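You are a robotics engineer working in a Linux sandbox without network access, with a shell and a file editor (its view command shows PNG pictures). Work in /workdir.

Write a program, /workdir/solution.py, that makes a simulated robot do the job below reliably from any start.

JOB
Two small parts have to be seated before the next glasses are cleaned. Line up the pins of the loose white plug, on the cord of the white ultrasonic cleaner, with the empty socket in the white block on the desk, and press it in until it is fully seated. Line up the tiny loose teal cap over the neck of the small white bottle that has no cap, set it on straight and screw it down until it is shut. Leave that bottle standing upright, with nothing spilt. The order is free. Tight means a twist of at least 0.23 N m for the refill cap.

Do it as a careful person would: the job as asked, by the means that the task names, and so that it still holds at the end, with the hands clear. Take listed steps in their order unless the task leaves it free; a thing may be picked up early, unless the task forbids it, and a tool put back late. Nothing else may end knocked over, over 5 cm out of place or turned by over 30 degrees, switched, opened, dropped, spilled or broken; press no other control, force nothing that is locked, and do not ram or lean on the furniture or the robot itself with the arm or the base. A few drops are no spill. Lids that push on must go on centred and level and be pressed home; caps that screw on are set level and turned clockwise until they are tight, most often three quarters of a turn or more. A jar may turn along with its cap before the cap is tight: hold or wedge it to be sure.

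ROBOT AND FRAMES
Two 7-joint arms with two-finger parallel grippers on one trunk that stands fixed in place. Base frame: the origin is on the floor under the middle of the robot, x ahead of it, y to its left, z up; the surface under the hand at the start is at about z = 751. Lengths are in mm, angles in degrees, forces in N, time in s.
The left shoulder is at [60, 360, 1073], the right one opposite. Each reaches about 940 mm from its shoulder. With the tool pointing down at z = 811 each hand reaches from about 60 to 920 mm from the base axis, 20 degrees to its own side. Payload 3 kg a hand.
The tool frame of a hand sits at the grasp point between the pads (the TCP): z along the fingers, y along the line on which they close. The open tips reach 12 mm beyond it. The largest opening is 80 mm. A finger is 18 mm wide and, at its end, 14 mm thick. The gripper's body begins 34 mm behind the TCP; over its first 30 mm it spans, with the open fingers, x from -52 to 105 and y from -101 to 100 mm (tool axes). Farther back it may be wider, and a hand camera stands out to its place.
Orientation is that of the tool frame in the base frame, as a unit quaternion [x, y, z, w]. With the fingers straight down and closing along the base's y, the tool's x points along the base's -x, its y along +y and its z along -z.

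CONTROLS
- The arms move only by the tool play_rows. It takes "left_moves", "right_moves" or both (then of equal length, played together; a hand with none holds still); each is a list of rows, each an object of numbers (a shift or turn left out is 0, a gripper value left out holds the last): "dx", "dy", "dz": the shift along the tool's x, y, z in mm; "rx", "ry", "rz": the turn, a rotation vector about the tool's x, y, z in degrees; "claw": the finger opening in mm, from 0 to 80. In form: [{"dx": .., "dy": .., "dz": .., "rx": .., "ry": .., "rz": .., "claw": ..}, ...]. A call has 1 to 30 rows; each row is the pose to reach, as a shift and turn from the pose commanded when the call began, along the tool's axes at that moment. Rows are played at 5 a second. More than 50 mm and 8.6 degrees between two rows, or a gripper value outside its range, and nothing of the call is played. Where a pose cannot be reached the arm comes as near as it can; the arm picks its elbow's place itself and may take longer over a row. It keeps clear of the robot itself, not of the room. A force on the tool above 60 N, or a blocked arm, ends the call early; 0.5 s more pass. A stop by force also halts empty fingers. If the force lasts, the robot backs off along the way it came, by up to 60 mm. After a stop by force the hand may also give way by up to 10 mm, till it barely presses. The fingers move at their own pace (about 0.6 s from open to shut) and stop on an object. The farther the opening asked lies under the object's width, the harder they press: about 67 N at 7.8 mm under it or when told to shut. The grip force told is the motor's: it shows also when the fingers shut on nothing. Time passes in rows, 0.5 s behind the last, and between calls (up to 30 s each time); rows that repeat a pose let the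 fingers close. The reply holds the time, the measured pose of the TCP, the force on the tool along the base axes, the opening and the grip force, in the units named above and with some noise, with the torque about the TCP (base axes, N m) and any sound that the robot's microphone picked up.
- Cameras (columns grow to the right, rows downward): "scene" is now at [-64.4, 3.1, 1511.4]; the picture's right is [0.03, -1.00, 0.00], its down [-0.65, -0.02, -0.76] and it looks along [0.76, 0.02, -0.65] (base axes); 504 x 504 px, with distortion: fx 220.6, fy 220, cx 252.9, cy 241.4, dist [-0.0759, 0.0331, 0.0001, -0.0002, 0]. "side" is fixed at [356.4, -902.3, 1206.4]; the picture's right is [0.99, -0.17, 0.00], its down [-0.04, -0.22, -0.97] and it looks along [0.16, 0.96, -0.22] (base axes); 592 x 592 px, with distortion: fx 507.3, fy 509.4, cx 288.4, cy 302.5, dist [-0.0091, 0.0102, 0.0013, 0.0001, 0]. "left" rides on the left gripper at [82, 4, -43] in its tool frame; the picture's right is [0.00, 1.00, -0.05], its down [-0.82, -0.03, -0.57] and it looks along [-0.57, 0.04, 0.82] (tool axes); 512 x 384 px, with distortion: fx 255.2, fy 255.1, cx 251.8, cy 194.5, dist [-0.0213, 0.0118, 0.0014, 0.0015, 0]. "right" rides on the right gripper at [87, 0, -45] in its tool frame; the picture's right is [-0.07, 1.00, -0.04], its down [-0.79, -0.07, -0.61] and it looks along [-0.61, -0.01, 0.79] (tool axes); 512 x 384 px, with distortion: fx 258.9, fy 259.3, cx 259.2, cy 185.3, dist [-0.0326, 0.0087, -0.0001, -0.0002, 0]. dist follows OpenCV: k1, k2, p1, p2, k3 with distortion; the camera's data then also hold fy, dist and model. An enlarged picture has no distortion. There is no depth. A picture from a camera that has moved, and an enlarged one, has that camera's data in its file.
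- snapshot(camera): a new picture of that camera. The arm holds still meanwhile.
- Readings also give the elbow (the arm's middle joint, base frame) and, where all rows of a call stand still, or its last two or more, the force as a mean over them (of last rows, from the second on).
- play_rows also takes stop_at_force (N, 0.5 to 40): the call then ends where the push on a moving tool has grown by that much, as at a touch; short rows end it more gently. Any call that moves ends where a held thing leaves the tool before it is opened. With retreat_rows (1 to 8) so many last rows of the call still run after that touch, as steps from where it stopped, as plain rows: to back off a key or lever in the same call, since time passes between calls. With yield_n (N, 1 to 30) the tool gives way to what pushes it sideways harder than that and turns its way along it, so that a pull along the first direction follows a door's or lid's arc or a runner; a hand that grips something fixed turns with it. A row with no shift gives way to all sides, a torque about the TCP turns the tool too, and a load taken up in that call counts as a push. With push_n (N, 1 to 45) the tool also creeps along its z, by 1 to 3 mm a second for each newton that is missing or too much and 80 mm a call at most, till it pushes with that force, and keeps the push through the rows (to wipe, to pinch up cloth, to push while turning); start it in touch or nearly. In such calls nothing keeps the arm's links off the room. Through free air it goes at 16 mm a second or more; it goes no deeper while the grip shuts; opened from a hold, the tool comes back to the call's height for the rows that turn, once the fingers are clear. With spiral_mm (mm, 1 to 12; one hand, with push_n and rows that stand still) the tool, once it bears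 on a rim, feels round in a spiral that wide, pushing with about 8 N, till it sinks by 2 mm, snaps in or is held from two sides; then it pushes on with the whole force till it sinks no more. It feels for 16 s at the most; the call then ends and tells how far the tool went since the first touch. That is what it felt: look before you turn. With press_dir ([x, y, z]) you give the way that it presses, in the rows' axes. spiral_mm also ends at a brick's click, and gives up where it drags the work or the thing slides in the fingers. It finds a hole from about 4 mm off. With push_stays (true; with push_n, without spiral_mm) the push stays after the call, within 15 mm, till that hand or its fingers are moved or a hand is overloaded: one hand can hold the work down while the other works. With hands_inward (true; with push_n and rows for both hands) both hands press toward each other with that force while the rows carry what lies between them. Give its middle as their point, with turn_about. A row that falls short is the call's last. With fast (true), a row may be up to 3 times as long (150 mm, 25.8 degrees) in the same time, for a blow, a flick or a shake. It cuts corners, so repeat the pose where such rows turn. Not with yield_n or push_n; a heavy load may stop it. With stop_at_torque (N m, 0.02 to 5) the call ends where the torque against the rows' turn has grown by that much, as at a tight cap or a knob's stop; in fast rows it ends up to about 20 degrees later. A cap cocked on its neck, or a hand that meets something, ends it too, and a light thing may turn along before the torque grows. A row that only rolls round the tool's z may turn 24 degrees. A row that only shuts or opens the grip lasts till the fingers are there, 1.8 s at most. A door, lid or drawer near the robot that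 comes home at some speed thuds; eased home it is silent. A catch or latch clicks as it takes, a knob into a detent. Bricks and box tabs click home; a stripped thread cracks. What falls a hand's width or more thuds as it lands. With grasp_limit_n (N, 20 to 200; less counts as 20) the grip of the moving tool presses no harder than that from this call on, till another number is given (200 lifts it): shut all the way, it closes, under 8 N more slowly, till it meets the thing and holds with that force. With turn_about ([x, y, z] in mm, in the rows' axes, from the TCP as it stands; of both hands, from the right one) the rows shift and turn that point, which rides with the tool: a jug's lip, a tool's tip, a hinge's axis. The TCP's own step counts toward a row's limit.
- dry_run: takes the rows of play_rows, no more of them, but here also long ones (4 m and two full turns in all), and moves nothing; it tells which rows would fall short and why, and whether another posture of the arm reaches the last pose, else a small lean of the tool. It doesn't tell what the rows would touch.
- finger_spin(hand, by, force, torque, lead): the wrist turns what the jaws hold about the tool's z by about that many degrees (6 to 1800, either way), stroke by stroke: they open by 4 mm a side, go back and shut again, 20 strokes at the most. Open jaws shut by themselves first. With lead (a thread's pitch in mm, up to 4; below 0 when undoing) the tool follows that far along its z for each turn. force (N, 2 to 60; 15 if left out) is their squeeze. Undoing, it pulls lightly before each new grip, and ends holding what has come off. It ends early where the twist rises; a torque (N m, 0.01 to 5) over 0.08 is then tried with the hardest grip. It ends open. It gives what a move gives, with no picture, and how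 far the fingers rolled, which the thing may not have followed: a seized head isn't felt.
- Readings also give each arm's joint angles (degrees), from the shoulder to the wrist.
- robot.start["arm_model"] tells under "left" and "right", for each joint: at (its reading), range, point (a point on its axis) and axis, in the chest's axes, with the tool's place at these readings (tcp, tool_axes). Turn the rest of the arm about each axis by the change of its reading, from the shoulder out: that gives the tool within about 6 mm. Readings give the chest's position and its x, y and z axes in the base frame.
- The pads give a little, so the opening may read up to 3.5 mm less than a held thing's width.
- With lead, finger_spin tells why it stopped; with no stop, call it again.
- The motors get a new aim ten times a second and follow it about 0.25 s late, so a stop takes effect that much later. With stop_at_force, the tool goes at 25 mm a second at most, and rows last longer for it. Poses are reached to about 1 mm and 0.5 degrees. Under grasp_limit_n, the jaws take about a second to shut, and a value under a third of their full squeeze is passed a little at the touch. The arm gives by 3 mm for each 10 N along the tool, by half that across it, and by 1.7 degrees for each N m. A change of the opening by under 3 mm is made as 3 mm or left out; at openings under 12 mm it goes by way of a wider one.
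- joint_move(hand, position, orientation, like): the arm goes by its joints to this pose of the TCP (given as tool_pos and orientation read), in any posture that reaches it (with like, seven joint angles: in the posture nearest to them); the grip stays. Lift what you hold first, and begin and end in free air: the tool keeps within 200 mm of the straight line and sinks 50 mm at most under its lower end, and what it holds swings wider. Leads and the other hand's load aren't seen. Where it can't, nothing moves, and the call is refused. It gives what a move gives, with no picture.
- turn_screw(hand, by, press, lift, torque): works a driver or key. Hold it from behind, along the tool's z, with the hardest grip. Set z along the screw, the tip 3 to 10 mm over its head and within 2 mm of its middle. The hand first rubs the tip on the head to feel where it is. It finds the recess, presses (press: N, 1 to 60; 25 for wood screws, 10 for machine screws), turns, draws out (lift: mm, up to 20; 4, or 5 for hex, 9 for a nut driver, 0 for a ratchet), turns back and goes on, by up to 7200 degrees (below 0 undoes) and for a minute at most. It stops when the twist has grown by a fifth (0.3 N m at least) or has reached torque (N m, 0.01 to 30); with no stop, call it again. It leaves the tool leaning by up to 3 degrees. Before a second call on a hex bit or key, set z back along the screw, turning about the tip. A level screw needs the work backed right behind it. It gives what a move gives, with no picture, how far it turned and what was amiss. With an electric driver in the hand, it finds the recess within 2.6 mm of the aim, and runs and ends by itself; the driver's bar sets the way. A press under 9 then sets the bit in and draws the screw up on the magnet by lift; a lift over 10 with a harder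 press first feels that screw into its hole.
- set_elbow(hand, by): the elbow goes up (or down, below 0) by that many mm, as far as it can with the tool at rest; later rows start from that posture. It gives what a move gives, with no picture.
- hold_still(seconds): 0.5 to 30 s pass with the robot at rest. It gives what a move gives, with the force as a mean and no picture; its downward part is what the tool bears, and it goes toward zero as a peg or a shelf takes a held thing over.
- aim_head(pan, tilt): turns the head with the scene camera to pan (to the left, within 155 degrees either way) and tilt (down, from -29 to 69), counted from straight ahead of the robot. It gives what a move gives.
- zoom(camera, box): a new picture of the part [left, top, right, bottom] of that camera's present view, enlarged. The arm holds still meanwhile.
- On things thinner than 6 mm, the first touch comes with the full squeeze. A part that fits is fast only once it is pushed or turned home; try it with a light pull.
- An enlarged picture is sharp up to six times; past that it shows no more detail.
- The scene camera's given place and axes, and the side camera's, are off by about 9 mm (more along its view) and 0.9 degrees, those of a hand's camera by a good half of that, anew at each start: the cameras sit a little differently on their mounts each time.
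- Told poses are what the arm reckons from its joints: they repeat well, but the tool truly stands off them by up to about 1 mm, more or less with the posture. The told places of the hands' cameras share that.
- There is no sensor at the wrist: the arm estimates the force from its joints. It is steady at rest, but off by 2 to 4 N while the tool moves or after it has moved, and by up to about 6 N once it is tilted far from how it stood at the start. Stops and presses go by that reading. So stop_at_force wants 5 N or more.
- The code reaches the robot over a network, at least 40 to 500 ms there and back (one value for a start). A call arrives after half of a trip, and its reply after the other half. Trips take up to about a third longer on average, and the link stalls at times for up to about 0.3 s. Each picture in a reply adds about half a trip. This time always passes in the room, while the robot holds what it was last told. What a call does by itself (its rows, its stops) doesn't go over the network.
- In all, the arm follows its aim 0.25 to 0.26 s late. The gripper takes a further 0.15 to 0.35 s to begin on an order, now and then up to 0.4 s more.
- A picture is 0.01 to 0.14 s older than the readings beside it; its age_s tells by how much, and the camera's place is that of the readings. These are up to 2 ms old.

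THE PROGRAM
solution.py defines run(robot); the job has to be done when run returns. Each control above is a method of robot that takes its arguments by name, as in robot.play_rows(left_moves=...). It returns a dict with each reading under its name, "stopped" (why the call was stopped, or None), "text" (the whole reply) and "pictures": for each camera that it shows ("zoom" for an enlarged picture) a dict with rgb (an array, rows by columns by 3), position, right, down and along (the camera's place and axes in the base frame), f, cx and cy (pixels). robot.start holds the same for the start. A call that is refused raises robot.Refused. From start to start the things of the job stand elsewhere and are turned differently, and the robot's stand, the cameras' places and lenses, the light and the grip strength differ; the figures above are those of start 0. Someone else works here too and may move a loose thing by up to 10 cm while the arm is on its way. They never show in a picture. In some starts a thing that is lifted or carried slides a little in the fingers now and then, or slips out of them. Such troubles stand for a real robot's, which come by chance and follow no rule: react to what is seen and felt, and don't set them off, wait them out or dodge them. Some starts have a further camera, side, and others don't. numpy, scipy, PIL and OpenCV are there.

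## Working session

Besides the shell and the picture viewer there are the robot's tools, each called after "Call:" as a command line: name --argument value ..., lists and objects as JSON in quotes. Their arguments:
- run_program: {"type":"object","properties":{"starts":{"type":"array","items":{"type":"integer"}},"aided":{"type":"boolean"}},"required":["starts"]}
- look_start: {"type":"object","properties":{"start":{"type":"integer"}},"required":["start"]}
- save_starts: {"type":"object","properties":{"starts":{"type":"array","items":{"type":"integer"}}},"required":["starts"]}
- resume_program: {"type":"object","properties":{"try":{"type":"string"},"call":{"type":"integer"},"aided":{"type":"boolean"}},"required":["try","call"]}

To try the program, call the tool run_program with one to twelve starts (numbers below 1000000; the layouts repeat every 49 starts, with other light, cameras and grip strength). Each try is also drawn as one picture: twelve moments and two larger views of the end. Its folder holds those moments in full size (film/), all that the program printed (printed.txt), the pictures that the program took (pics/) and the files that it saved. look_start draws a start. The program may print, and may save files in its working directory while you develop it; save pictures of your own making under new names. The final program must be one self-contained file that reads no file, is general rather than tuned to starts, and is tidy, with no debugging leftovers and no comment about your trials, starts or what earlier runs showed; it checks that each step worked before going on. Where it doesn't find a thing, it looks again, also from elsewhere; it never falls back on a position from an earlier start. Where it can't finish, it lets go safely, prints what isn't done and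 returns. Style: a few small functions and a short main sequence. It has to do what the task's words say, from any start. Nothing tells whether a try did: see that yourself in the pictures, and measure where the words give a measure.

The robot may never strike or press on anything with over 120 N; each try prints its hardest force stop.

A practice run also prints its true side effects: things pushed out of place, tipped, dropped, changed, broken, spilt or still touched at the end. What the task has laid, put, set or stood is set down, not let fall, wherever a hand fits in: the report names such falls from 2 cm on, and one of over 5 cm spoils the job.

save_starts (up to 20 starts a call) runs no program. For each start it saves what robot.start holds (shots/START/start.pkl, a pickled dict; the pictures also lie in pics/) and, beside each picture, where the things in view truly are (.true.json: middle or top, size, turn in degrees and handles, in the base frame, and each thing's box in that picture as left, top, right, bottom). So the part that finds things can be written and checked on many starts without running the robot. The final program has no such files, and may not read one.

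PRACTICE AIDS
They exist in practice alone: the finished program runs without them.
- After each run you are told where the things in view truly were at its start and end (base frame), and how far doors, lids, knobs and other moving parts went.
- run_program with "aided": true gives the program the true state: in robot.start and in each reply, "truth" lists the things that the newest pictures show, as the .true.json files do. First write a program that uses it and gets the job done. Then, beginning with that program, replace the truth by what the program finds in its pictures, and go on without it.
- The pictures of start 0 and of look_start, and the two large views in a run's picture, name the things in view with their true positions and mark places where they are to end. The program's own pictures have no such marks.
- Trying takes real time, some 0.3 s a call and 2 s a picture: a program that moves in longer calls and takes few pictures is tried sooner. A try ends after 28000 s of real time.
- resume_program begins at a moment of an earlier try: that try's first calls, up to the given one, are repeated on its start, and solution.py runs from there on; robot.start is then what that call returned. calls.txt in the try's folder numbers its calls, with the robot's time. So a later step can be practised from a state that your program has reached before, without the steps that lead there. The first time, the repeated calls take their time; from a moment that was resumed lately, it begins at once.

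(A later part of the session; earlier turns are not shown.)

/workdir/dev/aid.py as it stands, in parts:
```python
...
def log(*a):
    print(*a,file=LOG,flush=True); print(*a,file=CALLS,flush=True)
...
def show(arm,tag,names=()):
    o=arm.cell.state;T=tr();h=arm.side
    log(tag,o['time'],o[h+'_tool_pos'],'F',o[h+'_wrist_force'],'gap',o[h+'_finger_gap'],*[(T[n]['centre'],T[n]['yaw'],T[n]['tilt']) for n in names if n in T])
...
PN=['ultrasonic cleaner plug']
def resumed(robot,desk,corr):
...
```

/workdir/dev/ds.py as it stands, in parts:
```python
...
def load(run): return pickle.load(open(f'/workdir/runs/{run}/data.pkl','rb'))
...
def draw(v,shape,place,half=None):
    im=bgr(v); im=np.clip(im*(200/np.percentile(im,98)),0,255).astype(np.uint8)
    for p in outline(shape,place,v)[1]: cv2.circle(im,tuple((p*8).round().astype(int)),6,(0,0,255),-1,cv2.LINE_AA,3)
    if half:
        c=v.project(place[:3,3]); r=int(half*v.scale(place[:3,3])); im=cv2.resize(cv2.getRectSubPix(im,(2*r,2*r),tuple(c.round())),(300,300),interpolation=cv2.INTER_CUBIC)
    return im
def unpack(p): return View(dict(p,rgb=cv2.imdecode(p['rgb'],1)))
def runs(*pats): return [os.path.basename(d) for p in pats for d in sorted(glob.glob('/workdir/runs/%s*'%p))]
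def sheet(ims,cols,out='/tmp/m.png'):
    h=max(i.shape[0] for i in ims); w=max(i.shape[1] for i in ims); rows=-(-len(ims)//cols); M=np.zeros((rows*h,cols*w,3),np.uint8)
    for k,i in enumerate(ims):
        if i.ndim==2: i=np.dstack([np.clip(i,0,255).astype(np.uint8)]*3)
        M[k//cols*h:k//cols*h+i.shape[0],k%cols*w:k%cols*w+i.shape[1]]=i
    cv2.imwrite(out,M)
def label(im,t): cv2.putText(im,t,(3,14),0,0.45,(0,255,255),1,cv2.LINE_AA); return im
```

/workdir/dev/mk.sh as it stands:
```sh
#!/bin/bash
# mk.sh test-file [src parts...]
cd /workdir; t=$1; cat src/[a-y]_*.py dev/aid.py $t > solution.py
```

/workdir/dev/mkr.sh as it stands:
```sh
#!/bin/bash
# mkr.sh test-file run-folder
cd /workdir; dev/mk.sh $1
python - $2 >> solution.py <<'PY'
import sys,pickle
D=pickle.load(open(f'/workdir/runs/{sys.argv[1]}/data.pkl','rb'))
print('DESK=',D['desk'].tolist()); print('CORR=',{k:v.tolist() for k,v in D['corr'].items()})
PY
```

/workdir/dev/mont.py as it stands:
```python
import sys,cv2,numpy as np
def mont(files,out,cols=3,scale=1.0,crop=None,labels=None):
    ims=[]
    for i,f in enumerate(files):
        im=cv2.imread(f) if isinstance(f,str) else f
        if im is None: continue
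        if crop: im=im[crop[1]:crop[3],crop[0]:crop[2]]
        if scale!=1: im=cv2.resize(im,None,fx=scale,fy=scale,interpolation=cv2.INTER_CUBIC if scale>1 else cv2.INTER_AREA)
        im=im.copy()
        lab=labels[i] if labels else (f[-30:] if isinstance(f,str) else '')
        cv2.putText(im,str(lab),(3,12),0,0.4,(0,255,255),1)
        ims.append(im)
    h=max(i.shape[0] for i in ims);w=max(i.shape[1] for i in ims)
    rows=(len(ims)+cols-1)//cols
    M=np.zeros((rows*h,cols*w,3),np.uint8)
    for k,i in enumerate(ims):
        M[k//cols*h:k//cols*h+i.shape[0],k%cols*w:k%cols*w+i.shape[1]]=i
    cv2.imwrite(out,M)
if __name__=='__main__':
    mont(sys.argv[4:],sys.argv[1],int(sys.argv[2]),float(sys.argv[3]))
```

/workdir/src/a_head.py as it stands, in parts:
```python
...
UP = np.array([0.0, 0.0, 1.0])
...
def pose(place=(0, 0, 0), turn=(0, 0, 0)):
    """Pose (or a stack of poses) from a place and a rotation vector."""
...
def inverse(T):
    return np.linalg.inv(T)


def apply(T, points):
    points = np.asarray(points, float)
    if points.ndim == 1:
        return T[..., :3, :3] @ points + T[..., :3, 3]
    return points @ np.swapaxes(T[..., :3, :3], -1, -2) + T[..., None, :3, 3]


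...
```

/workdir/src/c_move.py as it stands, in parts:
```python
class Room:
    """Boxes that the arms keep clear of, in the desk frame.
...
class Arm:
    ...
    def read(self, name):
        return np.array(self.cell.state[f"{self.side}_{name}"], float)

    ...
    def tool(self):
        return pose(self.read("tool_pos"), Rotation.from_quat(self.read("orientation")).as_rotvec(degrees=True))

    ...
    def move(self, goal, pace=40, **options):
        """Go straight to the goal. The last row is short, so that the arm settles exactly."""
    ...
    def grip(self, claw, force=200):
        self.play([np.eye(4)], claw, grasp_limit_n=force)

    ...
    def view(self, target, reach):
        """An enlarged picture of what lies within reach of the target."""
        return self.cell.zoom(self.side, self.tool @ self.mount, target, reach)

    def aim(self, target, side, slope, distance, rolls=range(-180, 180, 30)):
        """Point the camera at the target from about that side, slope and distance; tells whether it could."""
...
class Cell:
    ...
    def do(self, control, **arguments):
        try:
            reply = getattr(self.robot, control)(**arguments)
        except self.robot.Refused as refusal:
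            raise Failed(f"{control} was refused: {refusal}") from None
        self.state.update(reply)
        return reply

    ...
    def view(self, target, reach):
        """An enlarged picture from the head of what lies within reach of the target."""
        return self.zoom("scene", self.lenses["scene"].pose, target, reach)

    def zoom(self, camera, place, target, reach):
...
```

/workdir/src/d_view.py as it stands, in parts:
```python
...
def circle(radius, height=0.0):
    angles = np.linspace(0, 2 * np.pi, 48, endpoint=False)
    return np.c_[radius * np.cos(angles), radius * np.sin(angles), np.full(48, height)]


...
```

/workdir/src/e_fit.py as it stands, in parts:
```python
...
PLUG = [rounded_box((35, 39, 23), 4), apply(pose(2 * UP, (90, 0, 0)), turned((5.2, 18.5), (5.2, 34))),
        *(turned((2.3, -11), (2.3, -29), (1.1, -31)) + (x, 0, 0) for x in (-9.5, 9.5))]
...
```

```bash
cd /workdir && cat > dev/s3.py <<'E'
# s3.py RUN...: one line per plug move, and top views of each state
exec(open('/workdir/dev/ds.py').read())
import re
ims=[]; N=9
def top(P,c):
    im=np.full((230,200,3),40,np.uint8); im[-1]=im[:,-1]=128
    px=lambda p:np.c_[(320-p[:,1])/2,(80-p[:,0])/2].astype(np.int32)
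    for n in ('cleaner','block','glasses','shelf'): cv2.rectangle(im,*map(tuple,px(np.array(Room().boxes[n]))),(90,90,90))
    for j,part in sorted(enumerate(PLUG),key=lambda a:apply(P,a[1])[:,2].mean()): cv2.fillConvexPoly(im,cv2.convexHull(px(apply(P,part))),(255,255,255) if j<2 else (200,100,255))
    for i in np.argsort(c[:,2]): cv2.circle(im,tuple(px(c)[i]),1,cv2.applyColorMap(np.uint8([[min(255,max(0,c[i,2]*2+30))]]),cv2.COLORMAP_JET)[0,0].tolist(),-1)
    return im
for r in runs(*sys.argv[1:]):
    D=load(r); out=r+':'; L=open(f'/workdir/runs/{r}/long.txt').read().split('\n'); gap=''
    for l in L:
        m=re.search(r' gap ([\d.]+) ',l)
        if m: gap=m[1]
        for pat,fmt in ((r'#(\d+) fit_plug Fit\((\S+).*z\[.* (\S+) ?\]','\n  #{} fit {} z{}'),(r'plan_(\w)\w+ Plan\((\S+) (\w)',' {}({}{})'),(r'confirm plug (\S+)',' c{}'),(r'TROUBLE \S+ (.{0,24})',' !{} g'+gap),(r'(shift|drag|insert|press)_plug  ',' {}'),(r'^  (touch|spiral|in) ([-\d.]+) ',' {}{}'),(r'CLEANER moved (.*)','\n  cleaner {}'),(r'^(Traceback|REFUSED)',' {}'),(r'^NOTE (.*)',' {}')):
            m=re.search(pat,l)
            if m: out+=fmt.format(*m.groups())
        m=re.search(r'unwinding (\S+)\.\d+ off (\S+) score (\S+)',l)
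        if m and ' turn ' not in out.split('\n')[-1]: out+=' turn {} off {} sc {}'.format(*m.groups())
    print(out)
    row=[label(top(inverse(D['desk'])@e['plug'],apply(inverse(D['desk']),e['r'])),r[9:]+':%d'%i) for i,e in enumerate(D.get('cord',[])) if 'plug' in e][:N]
    ims+=row+[np.zeros((2,2),np.uint8)]*(-len(row)%N if len(row)>3 or 1 else 0)
sheet(ims,N)
E
python dev/s3.py 041
```

```text
041_start0:
  #86 fit 0.90 z0.95 turn -307 off -59 sc 82 s(-1.00r) c0.92 c0.93 !the fingers missed what  g55.5
  #148 fit 0.90 z0.95 turn -304 off -72 sc 84 s(-1.22r) c0.93 c0.93 shift
  #209 fit 0.94 z0.81 turn -302 off -19 sc 88 p(-9.36r) s(0.26r) c0.94 c0.95 shift
  #271 fit 0.93 z0.81 turn -303 off -74 sc 91 p(-10.62r) s(-0.05r) c0.93 c0.95 shift
  #334 fit 0.93 z0.81 turn -292 off -26 sc 84 p(-11.58r) s(-0.82l) c0.94 c0.94 shift !the plug could not be la g55.9
  cleaner [0. 0. 0.]
041_start18:
  #93 fit 0.92 z0.95 turn 306 off -93 sc 122 p(-6.48r) s(2.06r) c0.84 c0.78 shift
  #155 fit 0.98 z0.35 turn 253 off 33 sc 126 s(-4.14r) c0.99 c0.98 shift
  #218 fit 0.39 z0.48 !the plug was not found g56.3
  #257 fit 0.98 z0.29 turn 206 off 26 sc 122 s(-5.17r) c0.99 c0.98 shift
  #320 fit 0.32 z0.69 !the plug was not found g56.3
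  cleaner [-18. -15.   0.]
041_start28:
  #96 fit 0.97 z0.9 turn 297 off 10 sc 100 s(0.99r) c0.92 c0.71 shift
  #162 fit 0.59 z0.58 !the plug was not found g56.0
  #202 fit 0.96 z0.47 turn 279 off 81 sc 122 s(-1.22l) c0.97 c0.98 shift
  #266 fit 0.97 z0.41 turn 244 off 77 sc 130 s(-0.23r) c0.98 c0.96 shift
  #330 fit 0.97 z0.35 turn 208 off 59 sc 129 s(-1.13r) c0.96 c0.96 shift
  #392 fit 0.97 z0.41 turn 187 off 117 sc 127 s(-1.37r) c0.96 c0.96 !the fingers missed what  g55.8
  cleaner [0. 0. 0.]
041_start32:
  #89 fit 0.89 z0.71 turn -122 off 72 sc 57 p(-26.04r) s(-3.12r) c0.78 c0.82 !the fingers missed what  g56.1
  #152 fit 0.95 z0.71 turn 60 off 305 sc 87 s(-5.87r) c0.94 c0.37 !the plug is no longer wh g56.1
  cleaner [1. 3. 0.]
041_start36:
  #88 fit 0.95 z0.34 turn 321 off 46 sc 137 s(0.19r) c0.94 c0.93 shift
  #148 fit 0.98 z0.89 turn 274 off -83 sc 128 p(1.36r) c0.95 c0.96 touch7.8 in5.2 insert touch4.0 press
  cleaner [0. 0. 0.]
041_start37:
  #94 fit 0.93 z0.89 turn -342 off -822 sc 117 p(-7.75r) s(1.29l) c0.79 c0.81 shift
  #157 fit -0.02 z-0.87 !the plug was not found g80.0
  #205 fit -0.01 z-0.37 !the plug was not found g80.0
  cleaner [ -37. -282.    1.]
041_start39:
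  #87 fit 0.94 z0.71 turn -309 off -7 sc 111 s(-3.21r) c0.91 c0.92 !the fingers missed what  g56.2
  #149 fit 0.92 z0.9 turn -261 off -33 sc 117 p(1.41r) c0.9 c0.9 touch17.9 spiral9.2 in9.2 insert touch4.8 press
  cleaner [1. 1. 0.]
041_start43: turn 330 off -78 sc 123 s(2.36r) c0.83 c0.8 shift
  #145 fit 0.97 z0.7 turn 250 off -68 sc 130 p(-2.99r) s(-1.75r) c0.94 c0.9 !the fingers missed what  g55.9
  #207 fit 0.89 z0.64 turn 432 off 118 sc 63 d(2.59r) drag
  #261 fit 0.84 z0.41 turn 420 off 127 sc 59 s(-0.17l) c0.83 c0.82 shift
  #321 fit 0.94 z0.83 turn 577 off 147 sc 99 s(1.84r) c0.9 c0.85 shift
  #383 fit 0.98 z0.89 turn 163 off -152 sc 106 p(3.00r) c0.94 c0.9 touch17.1 spiral5.2 in5.2 insert touch4.9 press
  cleaner [0. 0. 0.]
041_start9:
  #86 fit 0.73 z0.96 turn 59 off -79 sc 69 p(1.58r) c0.67 c0.77 touch11.4 in11.2 insert touch36.8 press !the plug has come out ag g79.6
  #180 fit 0.96 z0.87 turn -355 off -120 sc 112 s(-0.39r) c0.97 c0.92 shift
  #241 fit 0.99 z0.86 turn -306 off -138 sc 106 s(0.82r) c0.97 c0.96 shift
  #300 fit 0.98 z0.9 turn 75 off 146 sc 92 p(1.95r) c0.94 c0.83 touch12.5 in6.9 insert touch10.4 press
  cleaner [0. 0. 0.]
```

View /tmp/m.png

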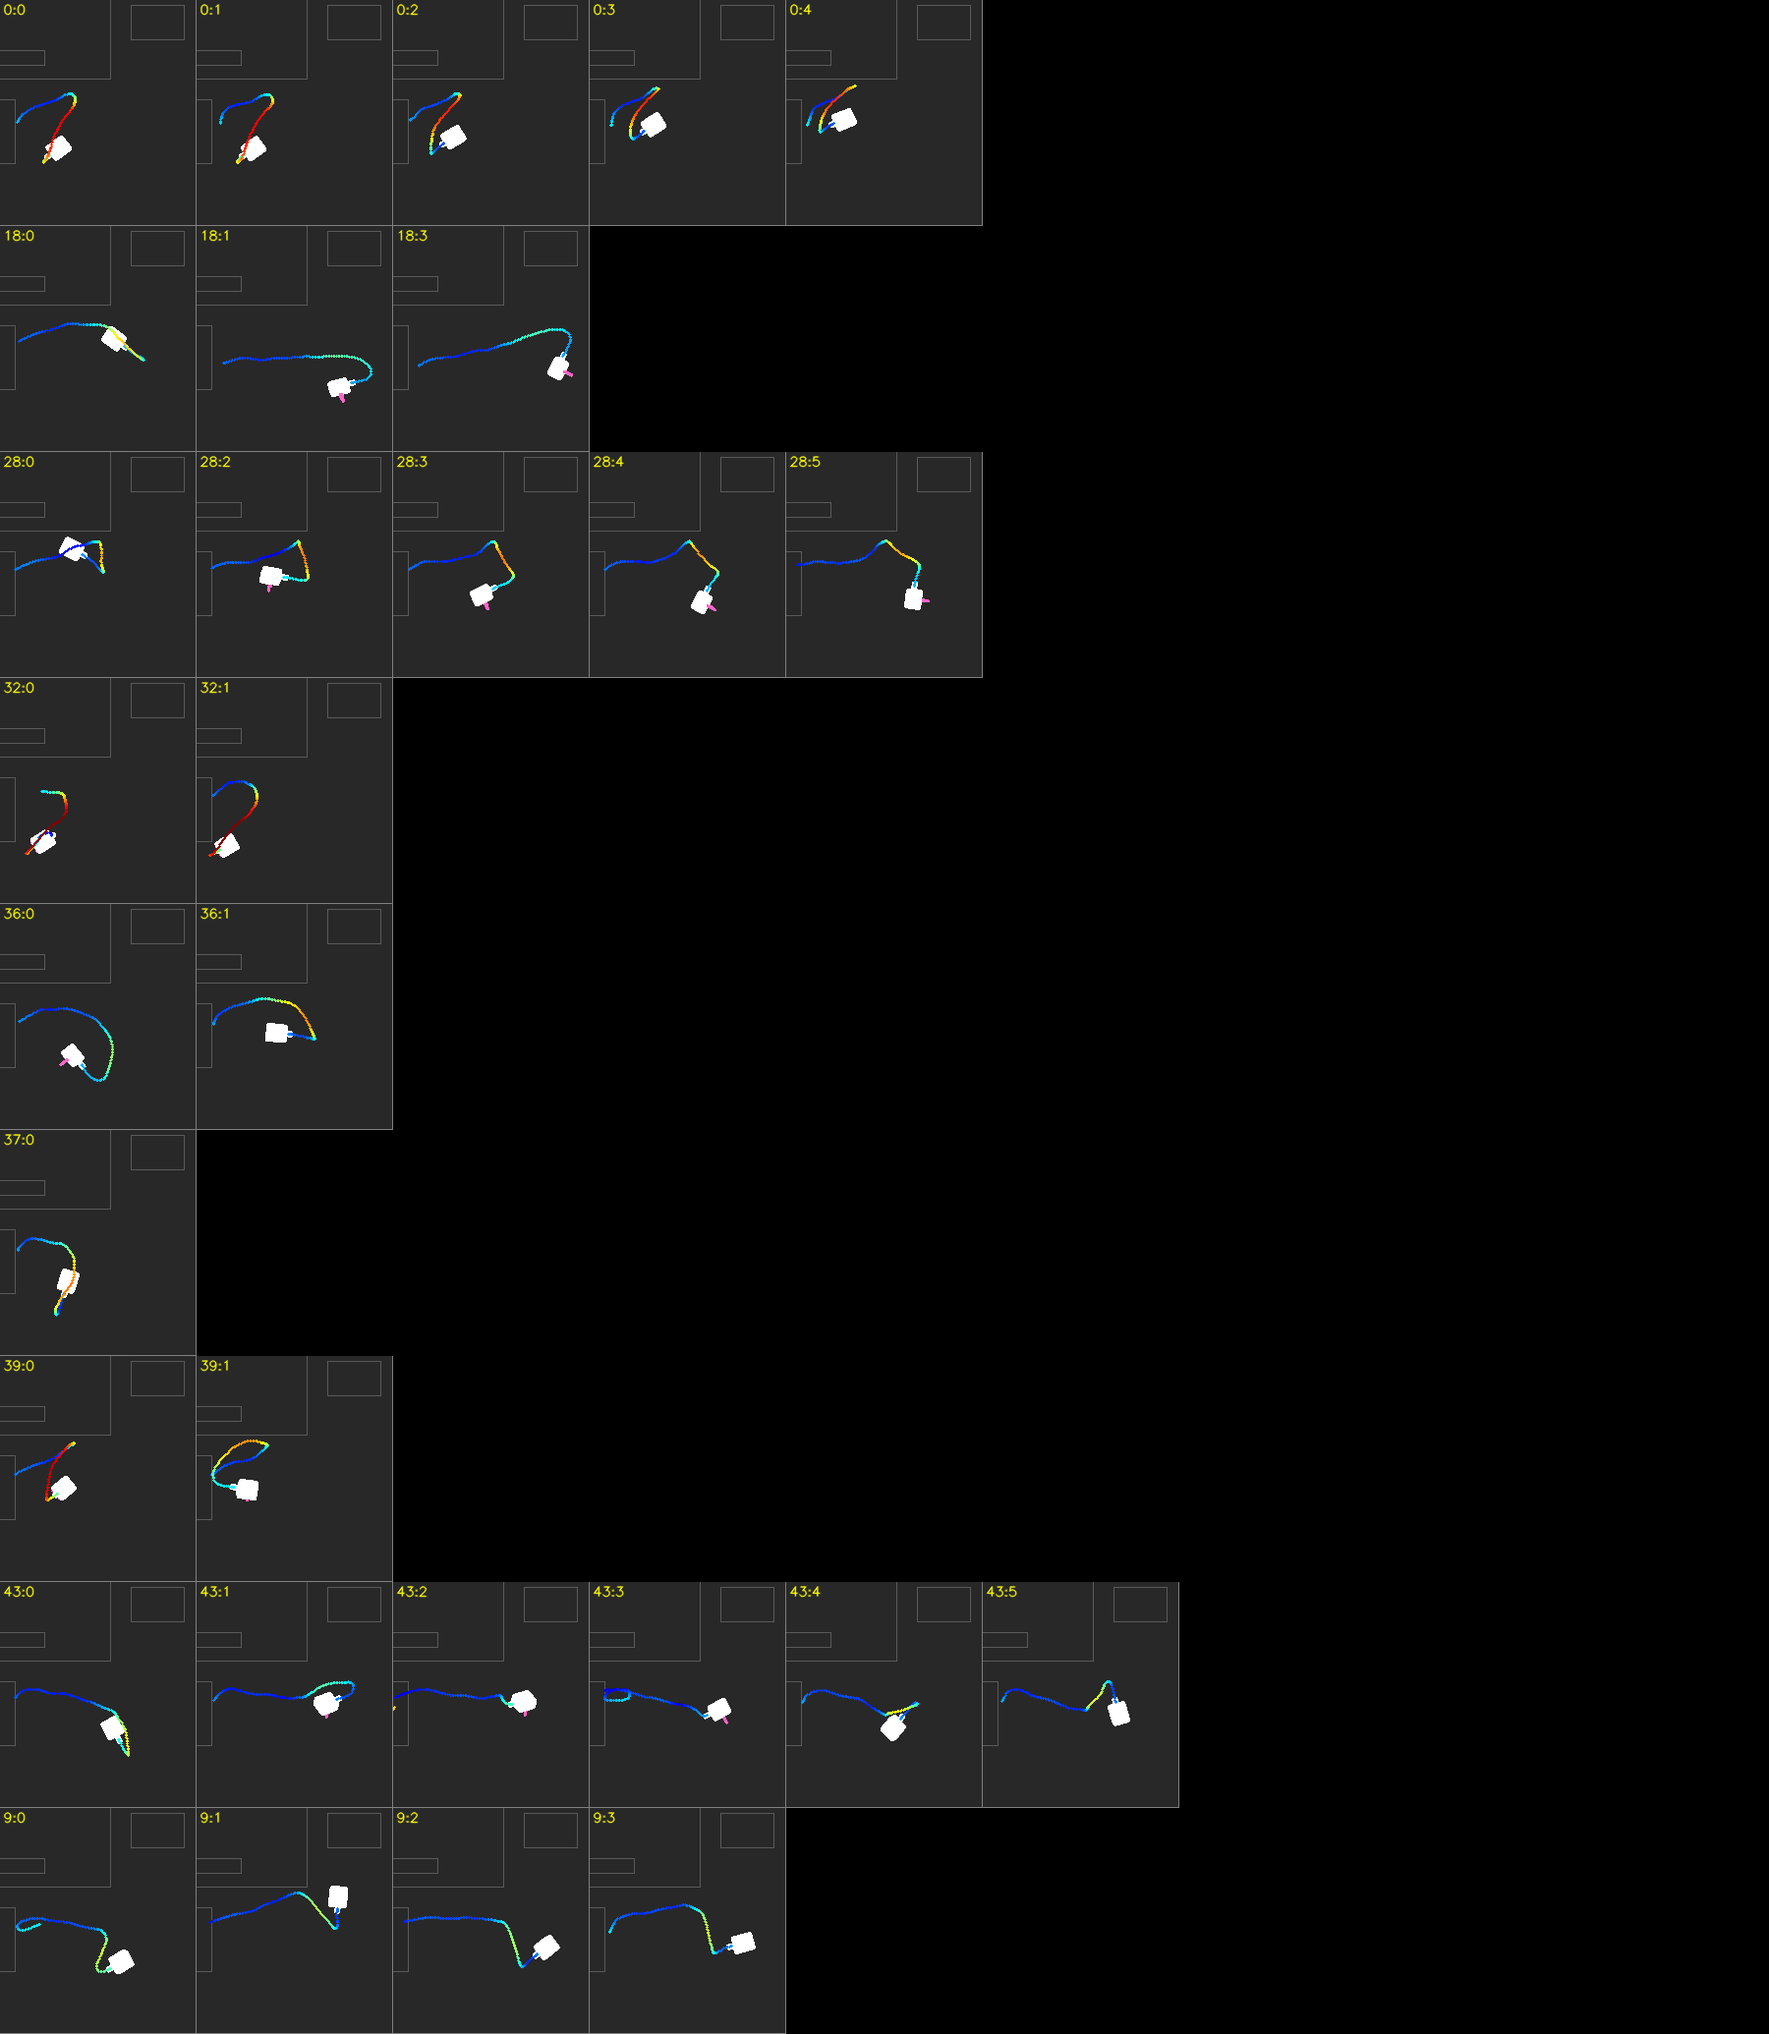

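```bash
cd /workdir && grep -A32 "plan_shifting" runs/041_start37/long.txt | tail -n 24 | sed 's/  */ /g; s/Tz.*gap/gap/' | cut -c1-130; ls runs/041_start37/film; python - <<'E'
exec(open('/workdir/dev/ds.py').read())
fs=sorted(glob.glob('/workdir/runs/041_start37/pics/1[0-3]*.png')); print([f[-12:] for f in fs])
fm=sorted(glob.glob('/workdir/runs/041_start37/film/*.png'))
sheet([label(cv2.resize(cv2.imread(f),(400,340)),f[-14:]) for f in fs[:4]+fm[6:10]],4)
E
```

```text
 #107 play_ l 155.4 [582.1, 32.6, 806.6] F [-0.9, -0.6, -0.1] gap 55.9 0.0 [ 22. 39. 10. 102. -5. 52. 4.] {'stop_at_force': 12} 
 #108 play_ l 156.2 [581.4, 33.5, 806.4] F [-0.2, -0.7, -0.8] gap 55.9 0.0 [ 22. 39. 10. 101. -5. 52. 4.] 
 #109 play_ l 157.5 [582.2, 33.3, 806.0] F [0.0, -0.3, -0.2] gap 55.9 0.1 [ 23. 39. 10. 102. -5. 52. 5.] 
 #110 play_ l 158.7 [582.1, 32.5, 805.3] F [0.0, 0.0, -0.8] gap 55.9 0.1 [ 23. 40. 10. 101. -5. 52. 4.] 
 #111 play_ l 160.0 [582.1, 33.0, 806.8] F [-0.8, -1.6, -3.2] gap 55.9 0.1 [ 23. 39. 10. 101. -5. 52. 5.] 
 #112 zoom left
 confirm plug 0.81 [-0.94 0.29 1.6 ] [ 8.81 -6.68 -1.68]
 #113 play_ l 162.4 [574.3, 35.9, 774.4] F [-0.8, -2.5, -1.5] gap 55.9 0.1 [ 23. 42. 10. 102. -6. 48. 5.] {'stop_at_force': 12} 
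 #114 play_ l 163.3 [575.9, 35.7, 774.8] F [-1.0, -2.3, -1.1] gap 55.9 0.1 [ 23. 42. 10. 102. -6. 49. 5.] 
 #115 play_ l 164.5 [574.8, 34.6, 775.5] F [0.1, -1.6, -1.2] gap 55.9 0.0 [ 23. 42. 10. 102. -6. 49. 5.] 
 #116 play_ l 165.8 [575.5, 35.5, 774.8] F [-0.7, 0.0, -0.8] gap 55.9 0.0 [ 23. 42. 10. 102. -6. 48. 5.] 
 #117 play_ l 167.0 [575.5, 35.5, 774.6] F [-1.3, -1.6, 0.0] gap 55.9 0.1 [ 23. 42. 10. 103. -6. 48. 5.] 
 #118 play_ l 168.8 [575.5, 35.5, 774.6] F [0.0, -1.5, 1.2] gap 36.1 35.6 [ 23. 42. 10. 103. -6. 48. 5.] 
 #119 play_ l 170.0 [575.5, 35.3, 788.8] F [-1.8, -0.2, -3.0] gap 36.1 35.9 [ 23. 40. 10. 102. -6. 50. 5.] 
 #120 play_ l 172.3 [626.7, -45.6, 789.9] F [-1.3, 1.0, -4.7] gap 36.1 36.0 [ 32. 57. 11. 70. -25. 70. -31.] 
 #121 play_ l 173.7 [625.5, -48.0, 775.8] F [0.3, 1.4, -3.6] gap 36.1 36.4 [ 32. 59. 11. 70. -25. 69. -31.] {'stop_at_force': 7} 
 #122 play_ l 175.0 [625.4, -47.8, 775.9] F [-0.2, 0.7, -1.9] gap 55.9 0.1 [ 32. 59. 11. 70. -24. 69. -30.] 
 #123 play_ l 177.1 [628.7, -72.6, 845.8] F [-0.2, 0.5, -5.6] gap 55.9 0.0 [ 33. 56. 12. 64. -23. 78. -32.] 
#123 shift_plug 
 #124 joint l 178.9 [546.4, -103.6, 932.2] F [0.4, -1.5, -6.3] gap 55.9 0.1 [ 42. 42. 11. 76. -30. 84. -26.] 
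 #125 joint l 180.3 [528.9, -47.2, 1083.3] F [1.6, -1.5, -6.2] gap 55.9 0.0 [ 39. 22. 11. 88. -27. 88. -22.] 
 #126 joint l 181.6 [524.8, 63.0, 1187.9] F [0.3, -4.5, -11.0] gap 55.6 0.0 [ 31. 4. 11. 97. -24. 91. -18.] 
 #127 joint l 182.9 [508.7, 216.5, 1244.6] F [1.1, -3.2, -1.5] gap 56.1 0.0 [ 12. -12. 15. 107. -23. 93. -14.] ['heard: thud']
 #128 joint l 184.9 [467.9, 370.3, 1238.6] F [-0.2, -1.2, -1.3] gap 56.1 0.1 [ -1. -23. 9. 119. -20. 92. -12.] 
00_0s.png
01_13s.png
02_36s.png
03_55s.png
04_70s.png
05_88s.png
06_108s.png
07_145s.png
08_174s.png
09_205s.png
10_256s.png
11_294s.png
['103_zoom.png', '104_zoom.png', '107_zoom.png', '108_zoom.png', '112_zoom.png', '113_zoom.png', '128_zoom.png', '135_zoom.png']
```

View /tmp/m.png

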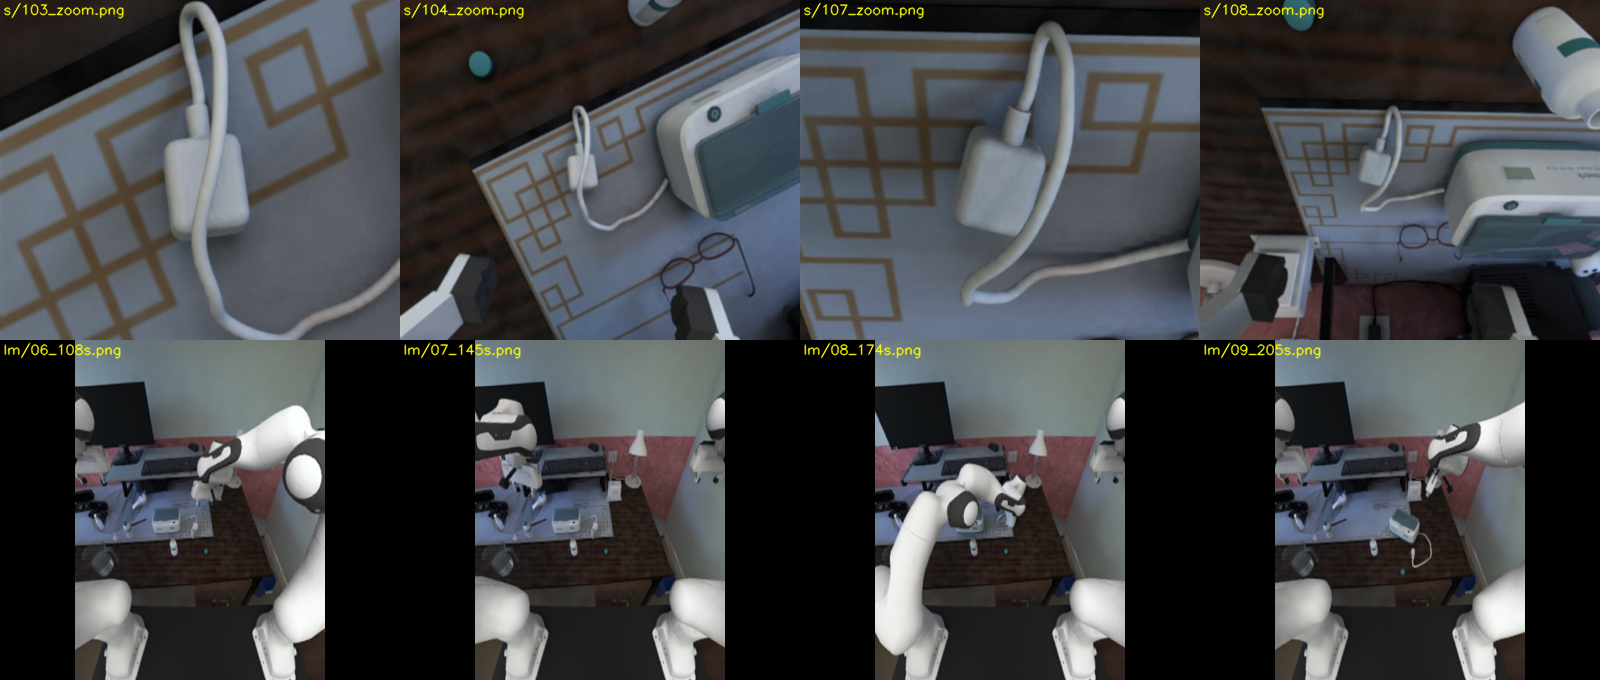

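```bash
cd /workdir && sed -n 116,128p runs/041_start37/calls.txt | cut -c1-120; cat > dev/t4.py <<'E'
def run(robot):
    cell=resumed(robot,DESK,CORR); room=cell.room; arm=cell.left
    p=arm.tool[:3,3]+20*UP
    def shot(tag):
        cell.right.view(arm.tool[:3,3],85); arm.view(arm.tool[:3,3],70); show(arm,tag,PN)
    for side in (200,275):
        log(cell.right.aim(p,side,15,300,(180,150,210,0))); shot('start')
    arm.grip(56); shot('open')
    for k in range(3): arm.move(arm.tool@pose(-30*UP),15); shot('up')
    cell.do('aim_head',pan=120,tilt=0)
E
dev/mkr.sh dev/t4.py 041_start37
```

```text
116 165.8 s play_rows
117 167.0 s play_rows
118 168.8 s play_rows
119 170.0 s play_rows
120 172.3 s play_rows
121 173.7 s play_rows
122 175.0 s play_rows
123 177.1 s play_rows
124 178.9 s joint_move
125 180.3 s joint_move
126 181.6 s joint_move
127 182.9 s joint_move
128 184.9 s joint_move
```

Call:
resume_program --try "041_start37" --call 121 --aided true

```text
start 37: the program crashed; ended at 185 s after 11 calls; force stops 0; side effects: bath plug is still touched; bath cord is still touched; picture: runs/042_start37/film.png
truly, at the start (base frame, mm): ultrasonic cleaner plug middle [580.0, 35.0, 760.0], turned -104.0 degrees; socket middle [825.0, -130.0, 819.0], turned -86.0 degrees; refill bottle middle [426.0, 176.0, 791.0], turned 172.0 degrees; keyboard middle [797.0, 194.0, 1027.0], turned -84.0 degrees; cleaner lid middle [614.0, 252.0, 832.0], turned to -0.0 degrees (shut 0.0, open 98.0); cleaner start button middle [556.0, 188.0, 823.0], slid to -0.0 (shut 0.0, open 2.0); ultrasonic cleaner middle [603.0, 251.0, 781.0], turned -86.0 degrees; refill cap middle [535.0, 534.0, 840.0], turned -61.0 degrees; refill cap middle [424.0, -40.0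, 746.0], turned -30.0 degrees; ultrasonic cleaner cord middle [589.0, 60.0, 778.0]; empty refill bottle middle [535.0, 534.0, 792.0], turned -61.0 degrees; reading glasses middle [755.0, 162.0, 762.0], turned -78.0 degrees; lens brush middle [627.0, 499.0, 746.0], turned -66.0 degrees
truly, at the end (base frame, mm): ultrasonic cleaner plug middle [626.0, -48.0, 761.0], turned -171.0 degrees; socket middle [825.0, -130.0, 819.0], turned -86.0 degrees; refill bottle middle [426.0, 176.0, 791.0], turned 172.0 degrees; ultrasonic cleaner cord middle [642.0, 14.0, 769.0]; refill cap middle [424.0, -40.0, 746.0], turned -30.0 degrees; cleaner start button middle [555.0, 170.0, 823.0], slid to -0.0 (shut 0.0, open 2.0); reading glasses middle [755.0, 162.0, 762.0], turned -78.0 degrees; ultrasonic cleaner middle [605.0, 230.0, 781.0], turned -90.0 degrees; reading glasses left temple middle [852.0, 118.0, 761.0], turned to 0.0 degrees (shut 84.0, open 0.0); cleaner lid middle [616.0, 230.0, 832.0], turned to -0.0 degrees (shut 0.0, open 98.0); top pedestal drawer middle [507.0, -156.0, 494.0], slid to 0.0 (shut 0.0, open 455.0); reading glasses right temple middle [826.0, 241.0, 761.0], turned to 0.0 degrees (shut 88.0, open 0.0); keyboard middle [797.0, 194.0, 1027.0], turned -84.0 degrees
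truly, parts that move: cleaner lid turns from 0 (shut) to 98 (open) degrees: -0 at the start, -0 to -0 on the way, -0 at the end; cleaner start button slides from 0 (shut) to 2 (open) mm: -0 at the start, -0 to -0 on the way, -0 at the end; reading glasses left temple turns from 84 (shut) to 0 (open) degrees: 0 at the start, 0 to 0 on the way, 0 at the end; reading glasses right temple turns from 88 (shut) to 0 (open) degrees: 0 at the start, 0 to 0 on the way, 0 at the end; monitor screen turns from 0 (shut) to 15 (open) degrees: -0 at the start, -0 to -0 on the way, -0 at the end; desk lamp switch slides from 0 (shut) to 2 (open) mm: -0 at the start, -0 to -0 on the way, -0 at the end; top pedestal drawer slides from 0 (shut) to 455 (open) mm: 0 at the start, 0 to 0 on the way, 0 at the end
Traceback (most recent call last):
  File "solution.py", line 1357, in run
    log(cell.right.aim(p,side,15,300,(180,150,210,0))); shot('start')
        ~~~~~~~~~~~~~~^^^^^^^^^^^^^^^^^^^^^^^^^^^^^^^
  File "solution.py", line 340, in aim
    self.travel(plan.postures[0])
    ~~~~~~~~~~~^^^^^^^^^^^^^^^^^^
  File "solution.py", line 319, in travel
    if self.cell.do("joint_move", hand=self.side, position=T[:3, 3].tolist(), like=Q.tolist(),
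       ~~~~~~~~~~~~^^^^^^^^^^^^^^^^^^^^^^^^^^^^^^^^^^^^^^^^^^^^^^^^^^^^^^^^^^^^^^^^^^^^^^^^^^^
  File "solution.py", line 411, in do
    raise Failed(f"{control} was refused: {refusal}") from None
<run_path>.Failed: joint_move was refused: it found no way there; nothing moved
```

```bash
cd /workdir && cat dev/last.py; ls runs | tail -1; grep -v "^   #" runs/042*/log.txt | cut -c1-150
```

```text
import sys,glob,cv2; sys.path.insert(0,'/workdir/dev')
from mont import mont
run,n,cols,scale=sys.argv[1],int(sys.argv[2]),int(sys.argv[3]),float(sys.argv[4])
fs=[f for d in sorted(glob.glob('/workdir/runs/%s*'%run)) for f in sorted(glob.glob(d+'/pics/*zoom.png'))[-n:]]
mont([cv2.imread(f)[::-1,::-1] if len(sys.argv)>5 else cv2.imread(f) for f in fs],'/tmp/m.png',cols,scale,labels=[f.split('/')[-3][9:]+' '+f[-12:-9] for f in fs])
042_start37
True
start 183.5 [625.5, -48.1, 775.6] F [-0.4, 0.7, -2.3] gap 36.1 ([626.0, -48.0, 761.0], -171.0, 20)
REFUSED 8 joint_move it found no way there; nothing moved [   6.  -13.   21.  151.  135.   13. -114.] [ 484. -187.  986.] from [9.9, 0.5, 18.6, 151.6,
```

```bash
cd /workdir && sed -i 's/for side in (200,275)/for side in (200,)/' dev/t4.py && dev/mkr.sh dev/t4.py 041_start37
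```

```text
(no output)
```

Call:
resume_program --try "041_start37" --call 121

```text
start 37: the program ran to its end; ended at 194 s after 23 calls; force stops 0; side effects: bath cord is still touched; picture: runs/043_start37/film.png
truly, at the start (base frame, mm): ultrasonic cleaner plug middle [580.0, 35.0, 760.0], turned -104.0 degrees; socket middle [825.0, -130.0, 819.0], turned -86.0 degrees; refill bottle middle [426.0, 176.0, 791.0], turned 172.0 degrees; keyboard middle [797.0, 194.0, 1027.0], turned -84.0 degrees; cleaner lid middle [614.0, 252.0, 832.0], turned to -0.0 degrees (shut 0.0, open 98.0); cleaner start button middle [556.0, 188.0, 823.0], slid to -0.0 (shut 0.0, open 2.0); ultrasonic cleaner middle [603.0, 251.0, 781.0], turned -86.0 degrees; refill cap middle [535.0, 534.0, 840.0], turned -61.0 degrees; refill cap middle [424.0, -40.0, 746.0], turned -30.0 degrees; ultrasonic cleaner cord middle [589.0, 60.0, 778.0]; empty refill bottle middle [535.0, 534.0, 792.0], turned -61.0 degrees; reading glasses middle [755.0, 162.0, 762.0], turned -78.0 degrees; lens brush middle [627.0, 499.0, 746.0], turned -66.0 degrees
truly, at the end (base frame, mm): ultrasonic cleaner plug middle [600.0, -70.0, 769.0], turned -105.0 degrees; socket middle [825.0, -130.0, 819.0], turned -86.0 degrees; refill bottle middle [426.0, 176.0, 791.0], turned 172.0 degrees; ultrasonic cleaner cord middle [635.0, -35.0, 819.0]; refill cap middle [424.0, -40.0, 746.0], turned -30.0 degrees; cleaner start button middle [560.0, 128.0, 823.0], slid to -0.0 (shut 0.0, open 2.0); cleaner lid middle [624.0, 185.0, 832.0], turned to -0.0 degrees (shut 0.0, open 98.0); ultrasonic cleaner middle [613.0, 185.0, 781.0], turned -93.0 degrees; reading glasses middle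 [755.0, 162.0, 762.0], turned -78.0 degrees; reading glasses left temple middle [852.0, 118.0, 761.0], turned to 0.0 degrees (shut 84.0, open 0.0); keyboard middle [797.0, 194.0, 1027.0], turned -84.0 degrees; reading glasses right temple middle [826.0, 241.0, 761.0], turned to 0.0 degrees (shut 88.0, open 0.0); desk lamp middle [956.0, -317.0, 967.0], turned -106.0 degrees
truly, parts that move: cleaner lid turns from 0 (shut) to 98 (open) degrees: -0 at the start, -0 to -0 on the way, -0 at the end; cleaner start button slides from 0 (shut) to 2 (open) mm: -0 at the start, -0 to -0 on the way, -0 at the end; reading glasses left temple turns from 84 (shut) to 0 (open) degrees: 0 at the start, 0 to 0 on the way, 0 at the end; top pedestal drawer slides from 0 (shut) to 455 (open) mm: 0 at the start, 0 to 0 on the way, 0 at the end; reading glasses right temple turns from 88 (shut) to 0 (open) degrees: 0 at the start, 0 to 0 on the way, 0 at the end
```

```bash
cd /workdir && python dev/last.py 043 10 4 0.7 f
```

```text
(no output)
```

View /tmp/m.png

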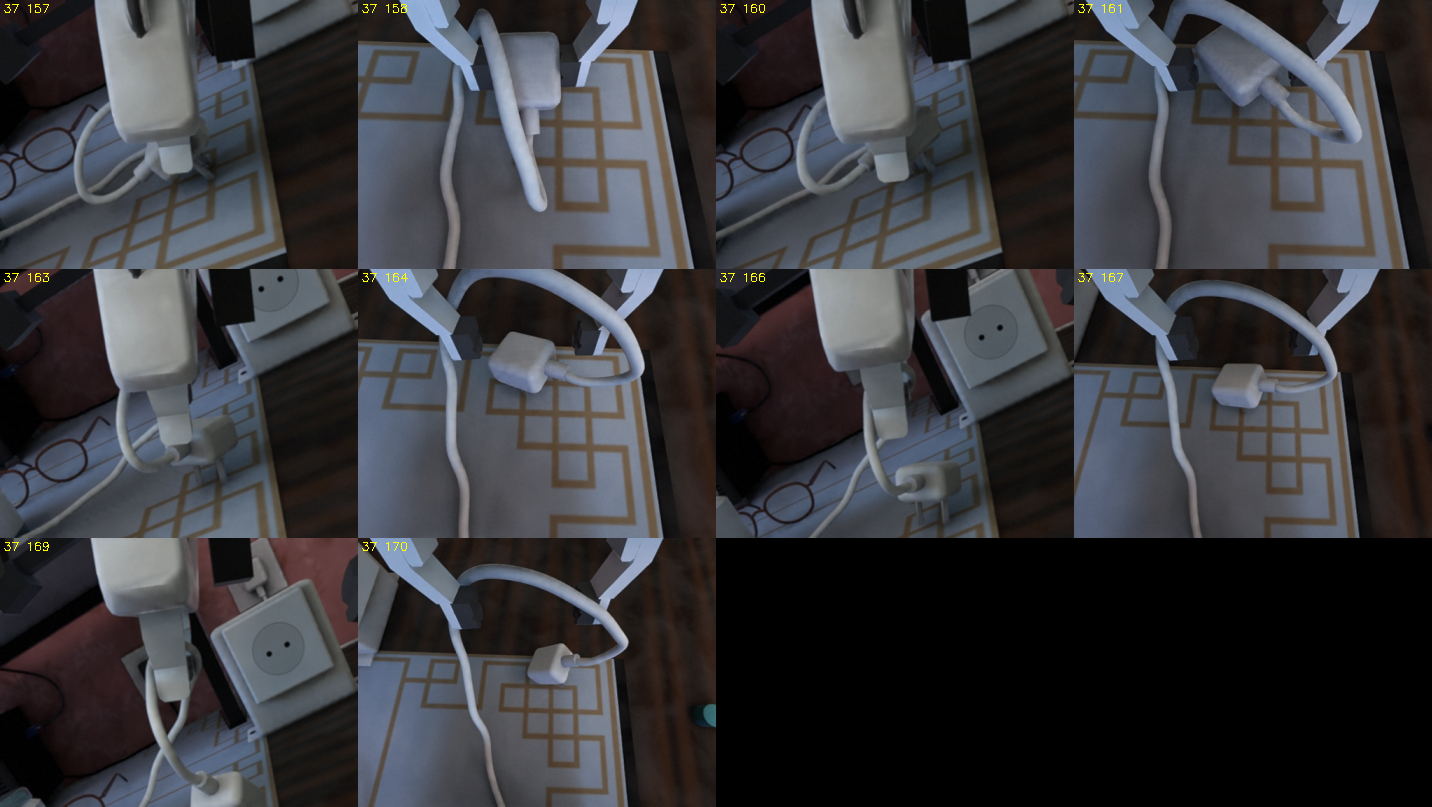

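```bash
cd /workdir && for r in 0 32 39 43 28; do echo $r; grep -B6 -m1 "shift_plug FAILED" runs/041_start$r/long.txt | sed 's/  */ /g; s/Tz.*gap/gap/' | cut -c1-90 | sed -n '4p'; done; python - <<'E'
exec(open('/workdir/dev/ds.py').read())
ims=[]
for r in (0,32,39,28,9):
    L=open(f'/workdir/runs/041_start{r}/long.txt').read().split('\n'); n=0; idx=[]
    for l in L:
        n+=' zoom ' in l
        if 'confirm plug' in l: idx.append(n-1)
    fs=sorted(glob.glob(f'/workdir/runs/041_start{r}/pics/*zoom.png'))
    ims+=[label(cv2.resize(cv2.imread(fs[i]),(320,240)),str(r)) for i in idx[1:2]]
for r,i in ((9,0),(32,0),(43,2),(28,1),(18,2)):
    f=load(f'041_start{r}')['fit_plug'][i]
    ims+=[label(cv2.resize(draw(unpack(v),PLUG,f['r'][1]),(320,240),interpolation=cv2.INTER_AREA),str(r)) for v in f['views'][:4:2]]
sheet(ims,5)
E
```

```text
0
 #110 play_ r 149.6 [599.6, -18.5, 786.2] F [0.1, 2.2, 0.4] gap 51.4 66.9 [ 39. 45. -20. 1
32
 #113 play_ r 161.3 [711.0, -23.8, 784.5] F [-3.7, -1.2, 1.4] gap 0.0 51.0 [-4. 59. 31. 88
39
 #110 play_ r 191.2 [783.5, -57.8, 779.3] F [-0.6, -3.9, 1.8] gap 0.0 46.3 [ 7. 71. 11. 57
43
 #167 play_ r 250.6 [666.2, -114.5, 796.7] F [-0.4, 3.3, 5.9] gap 47.0 55.7 [ 18. 40. 6. 1
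28
 #416 play_ r 696.5 [688.4, -36.3, 780.6] F [-0.1, -0.1, -2.6] gap 41.8 24.7 [ 36. 61. -5.
```

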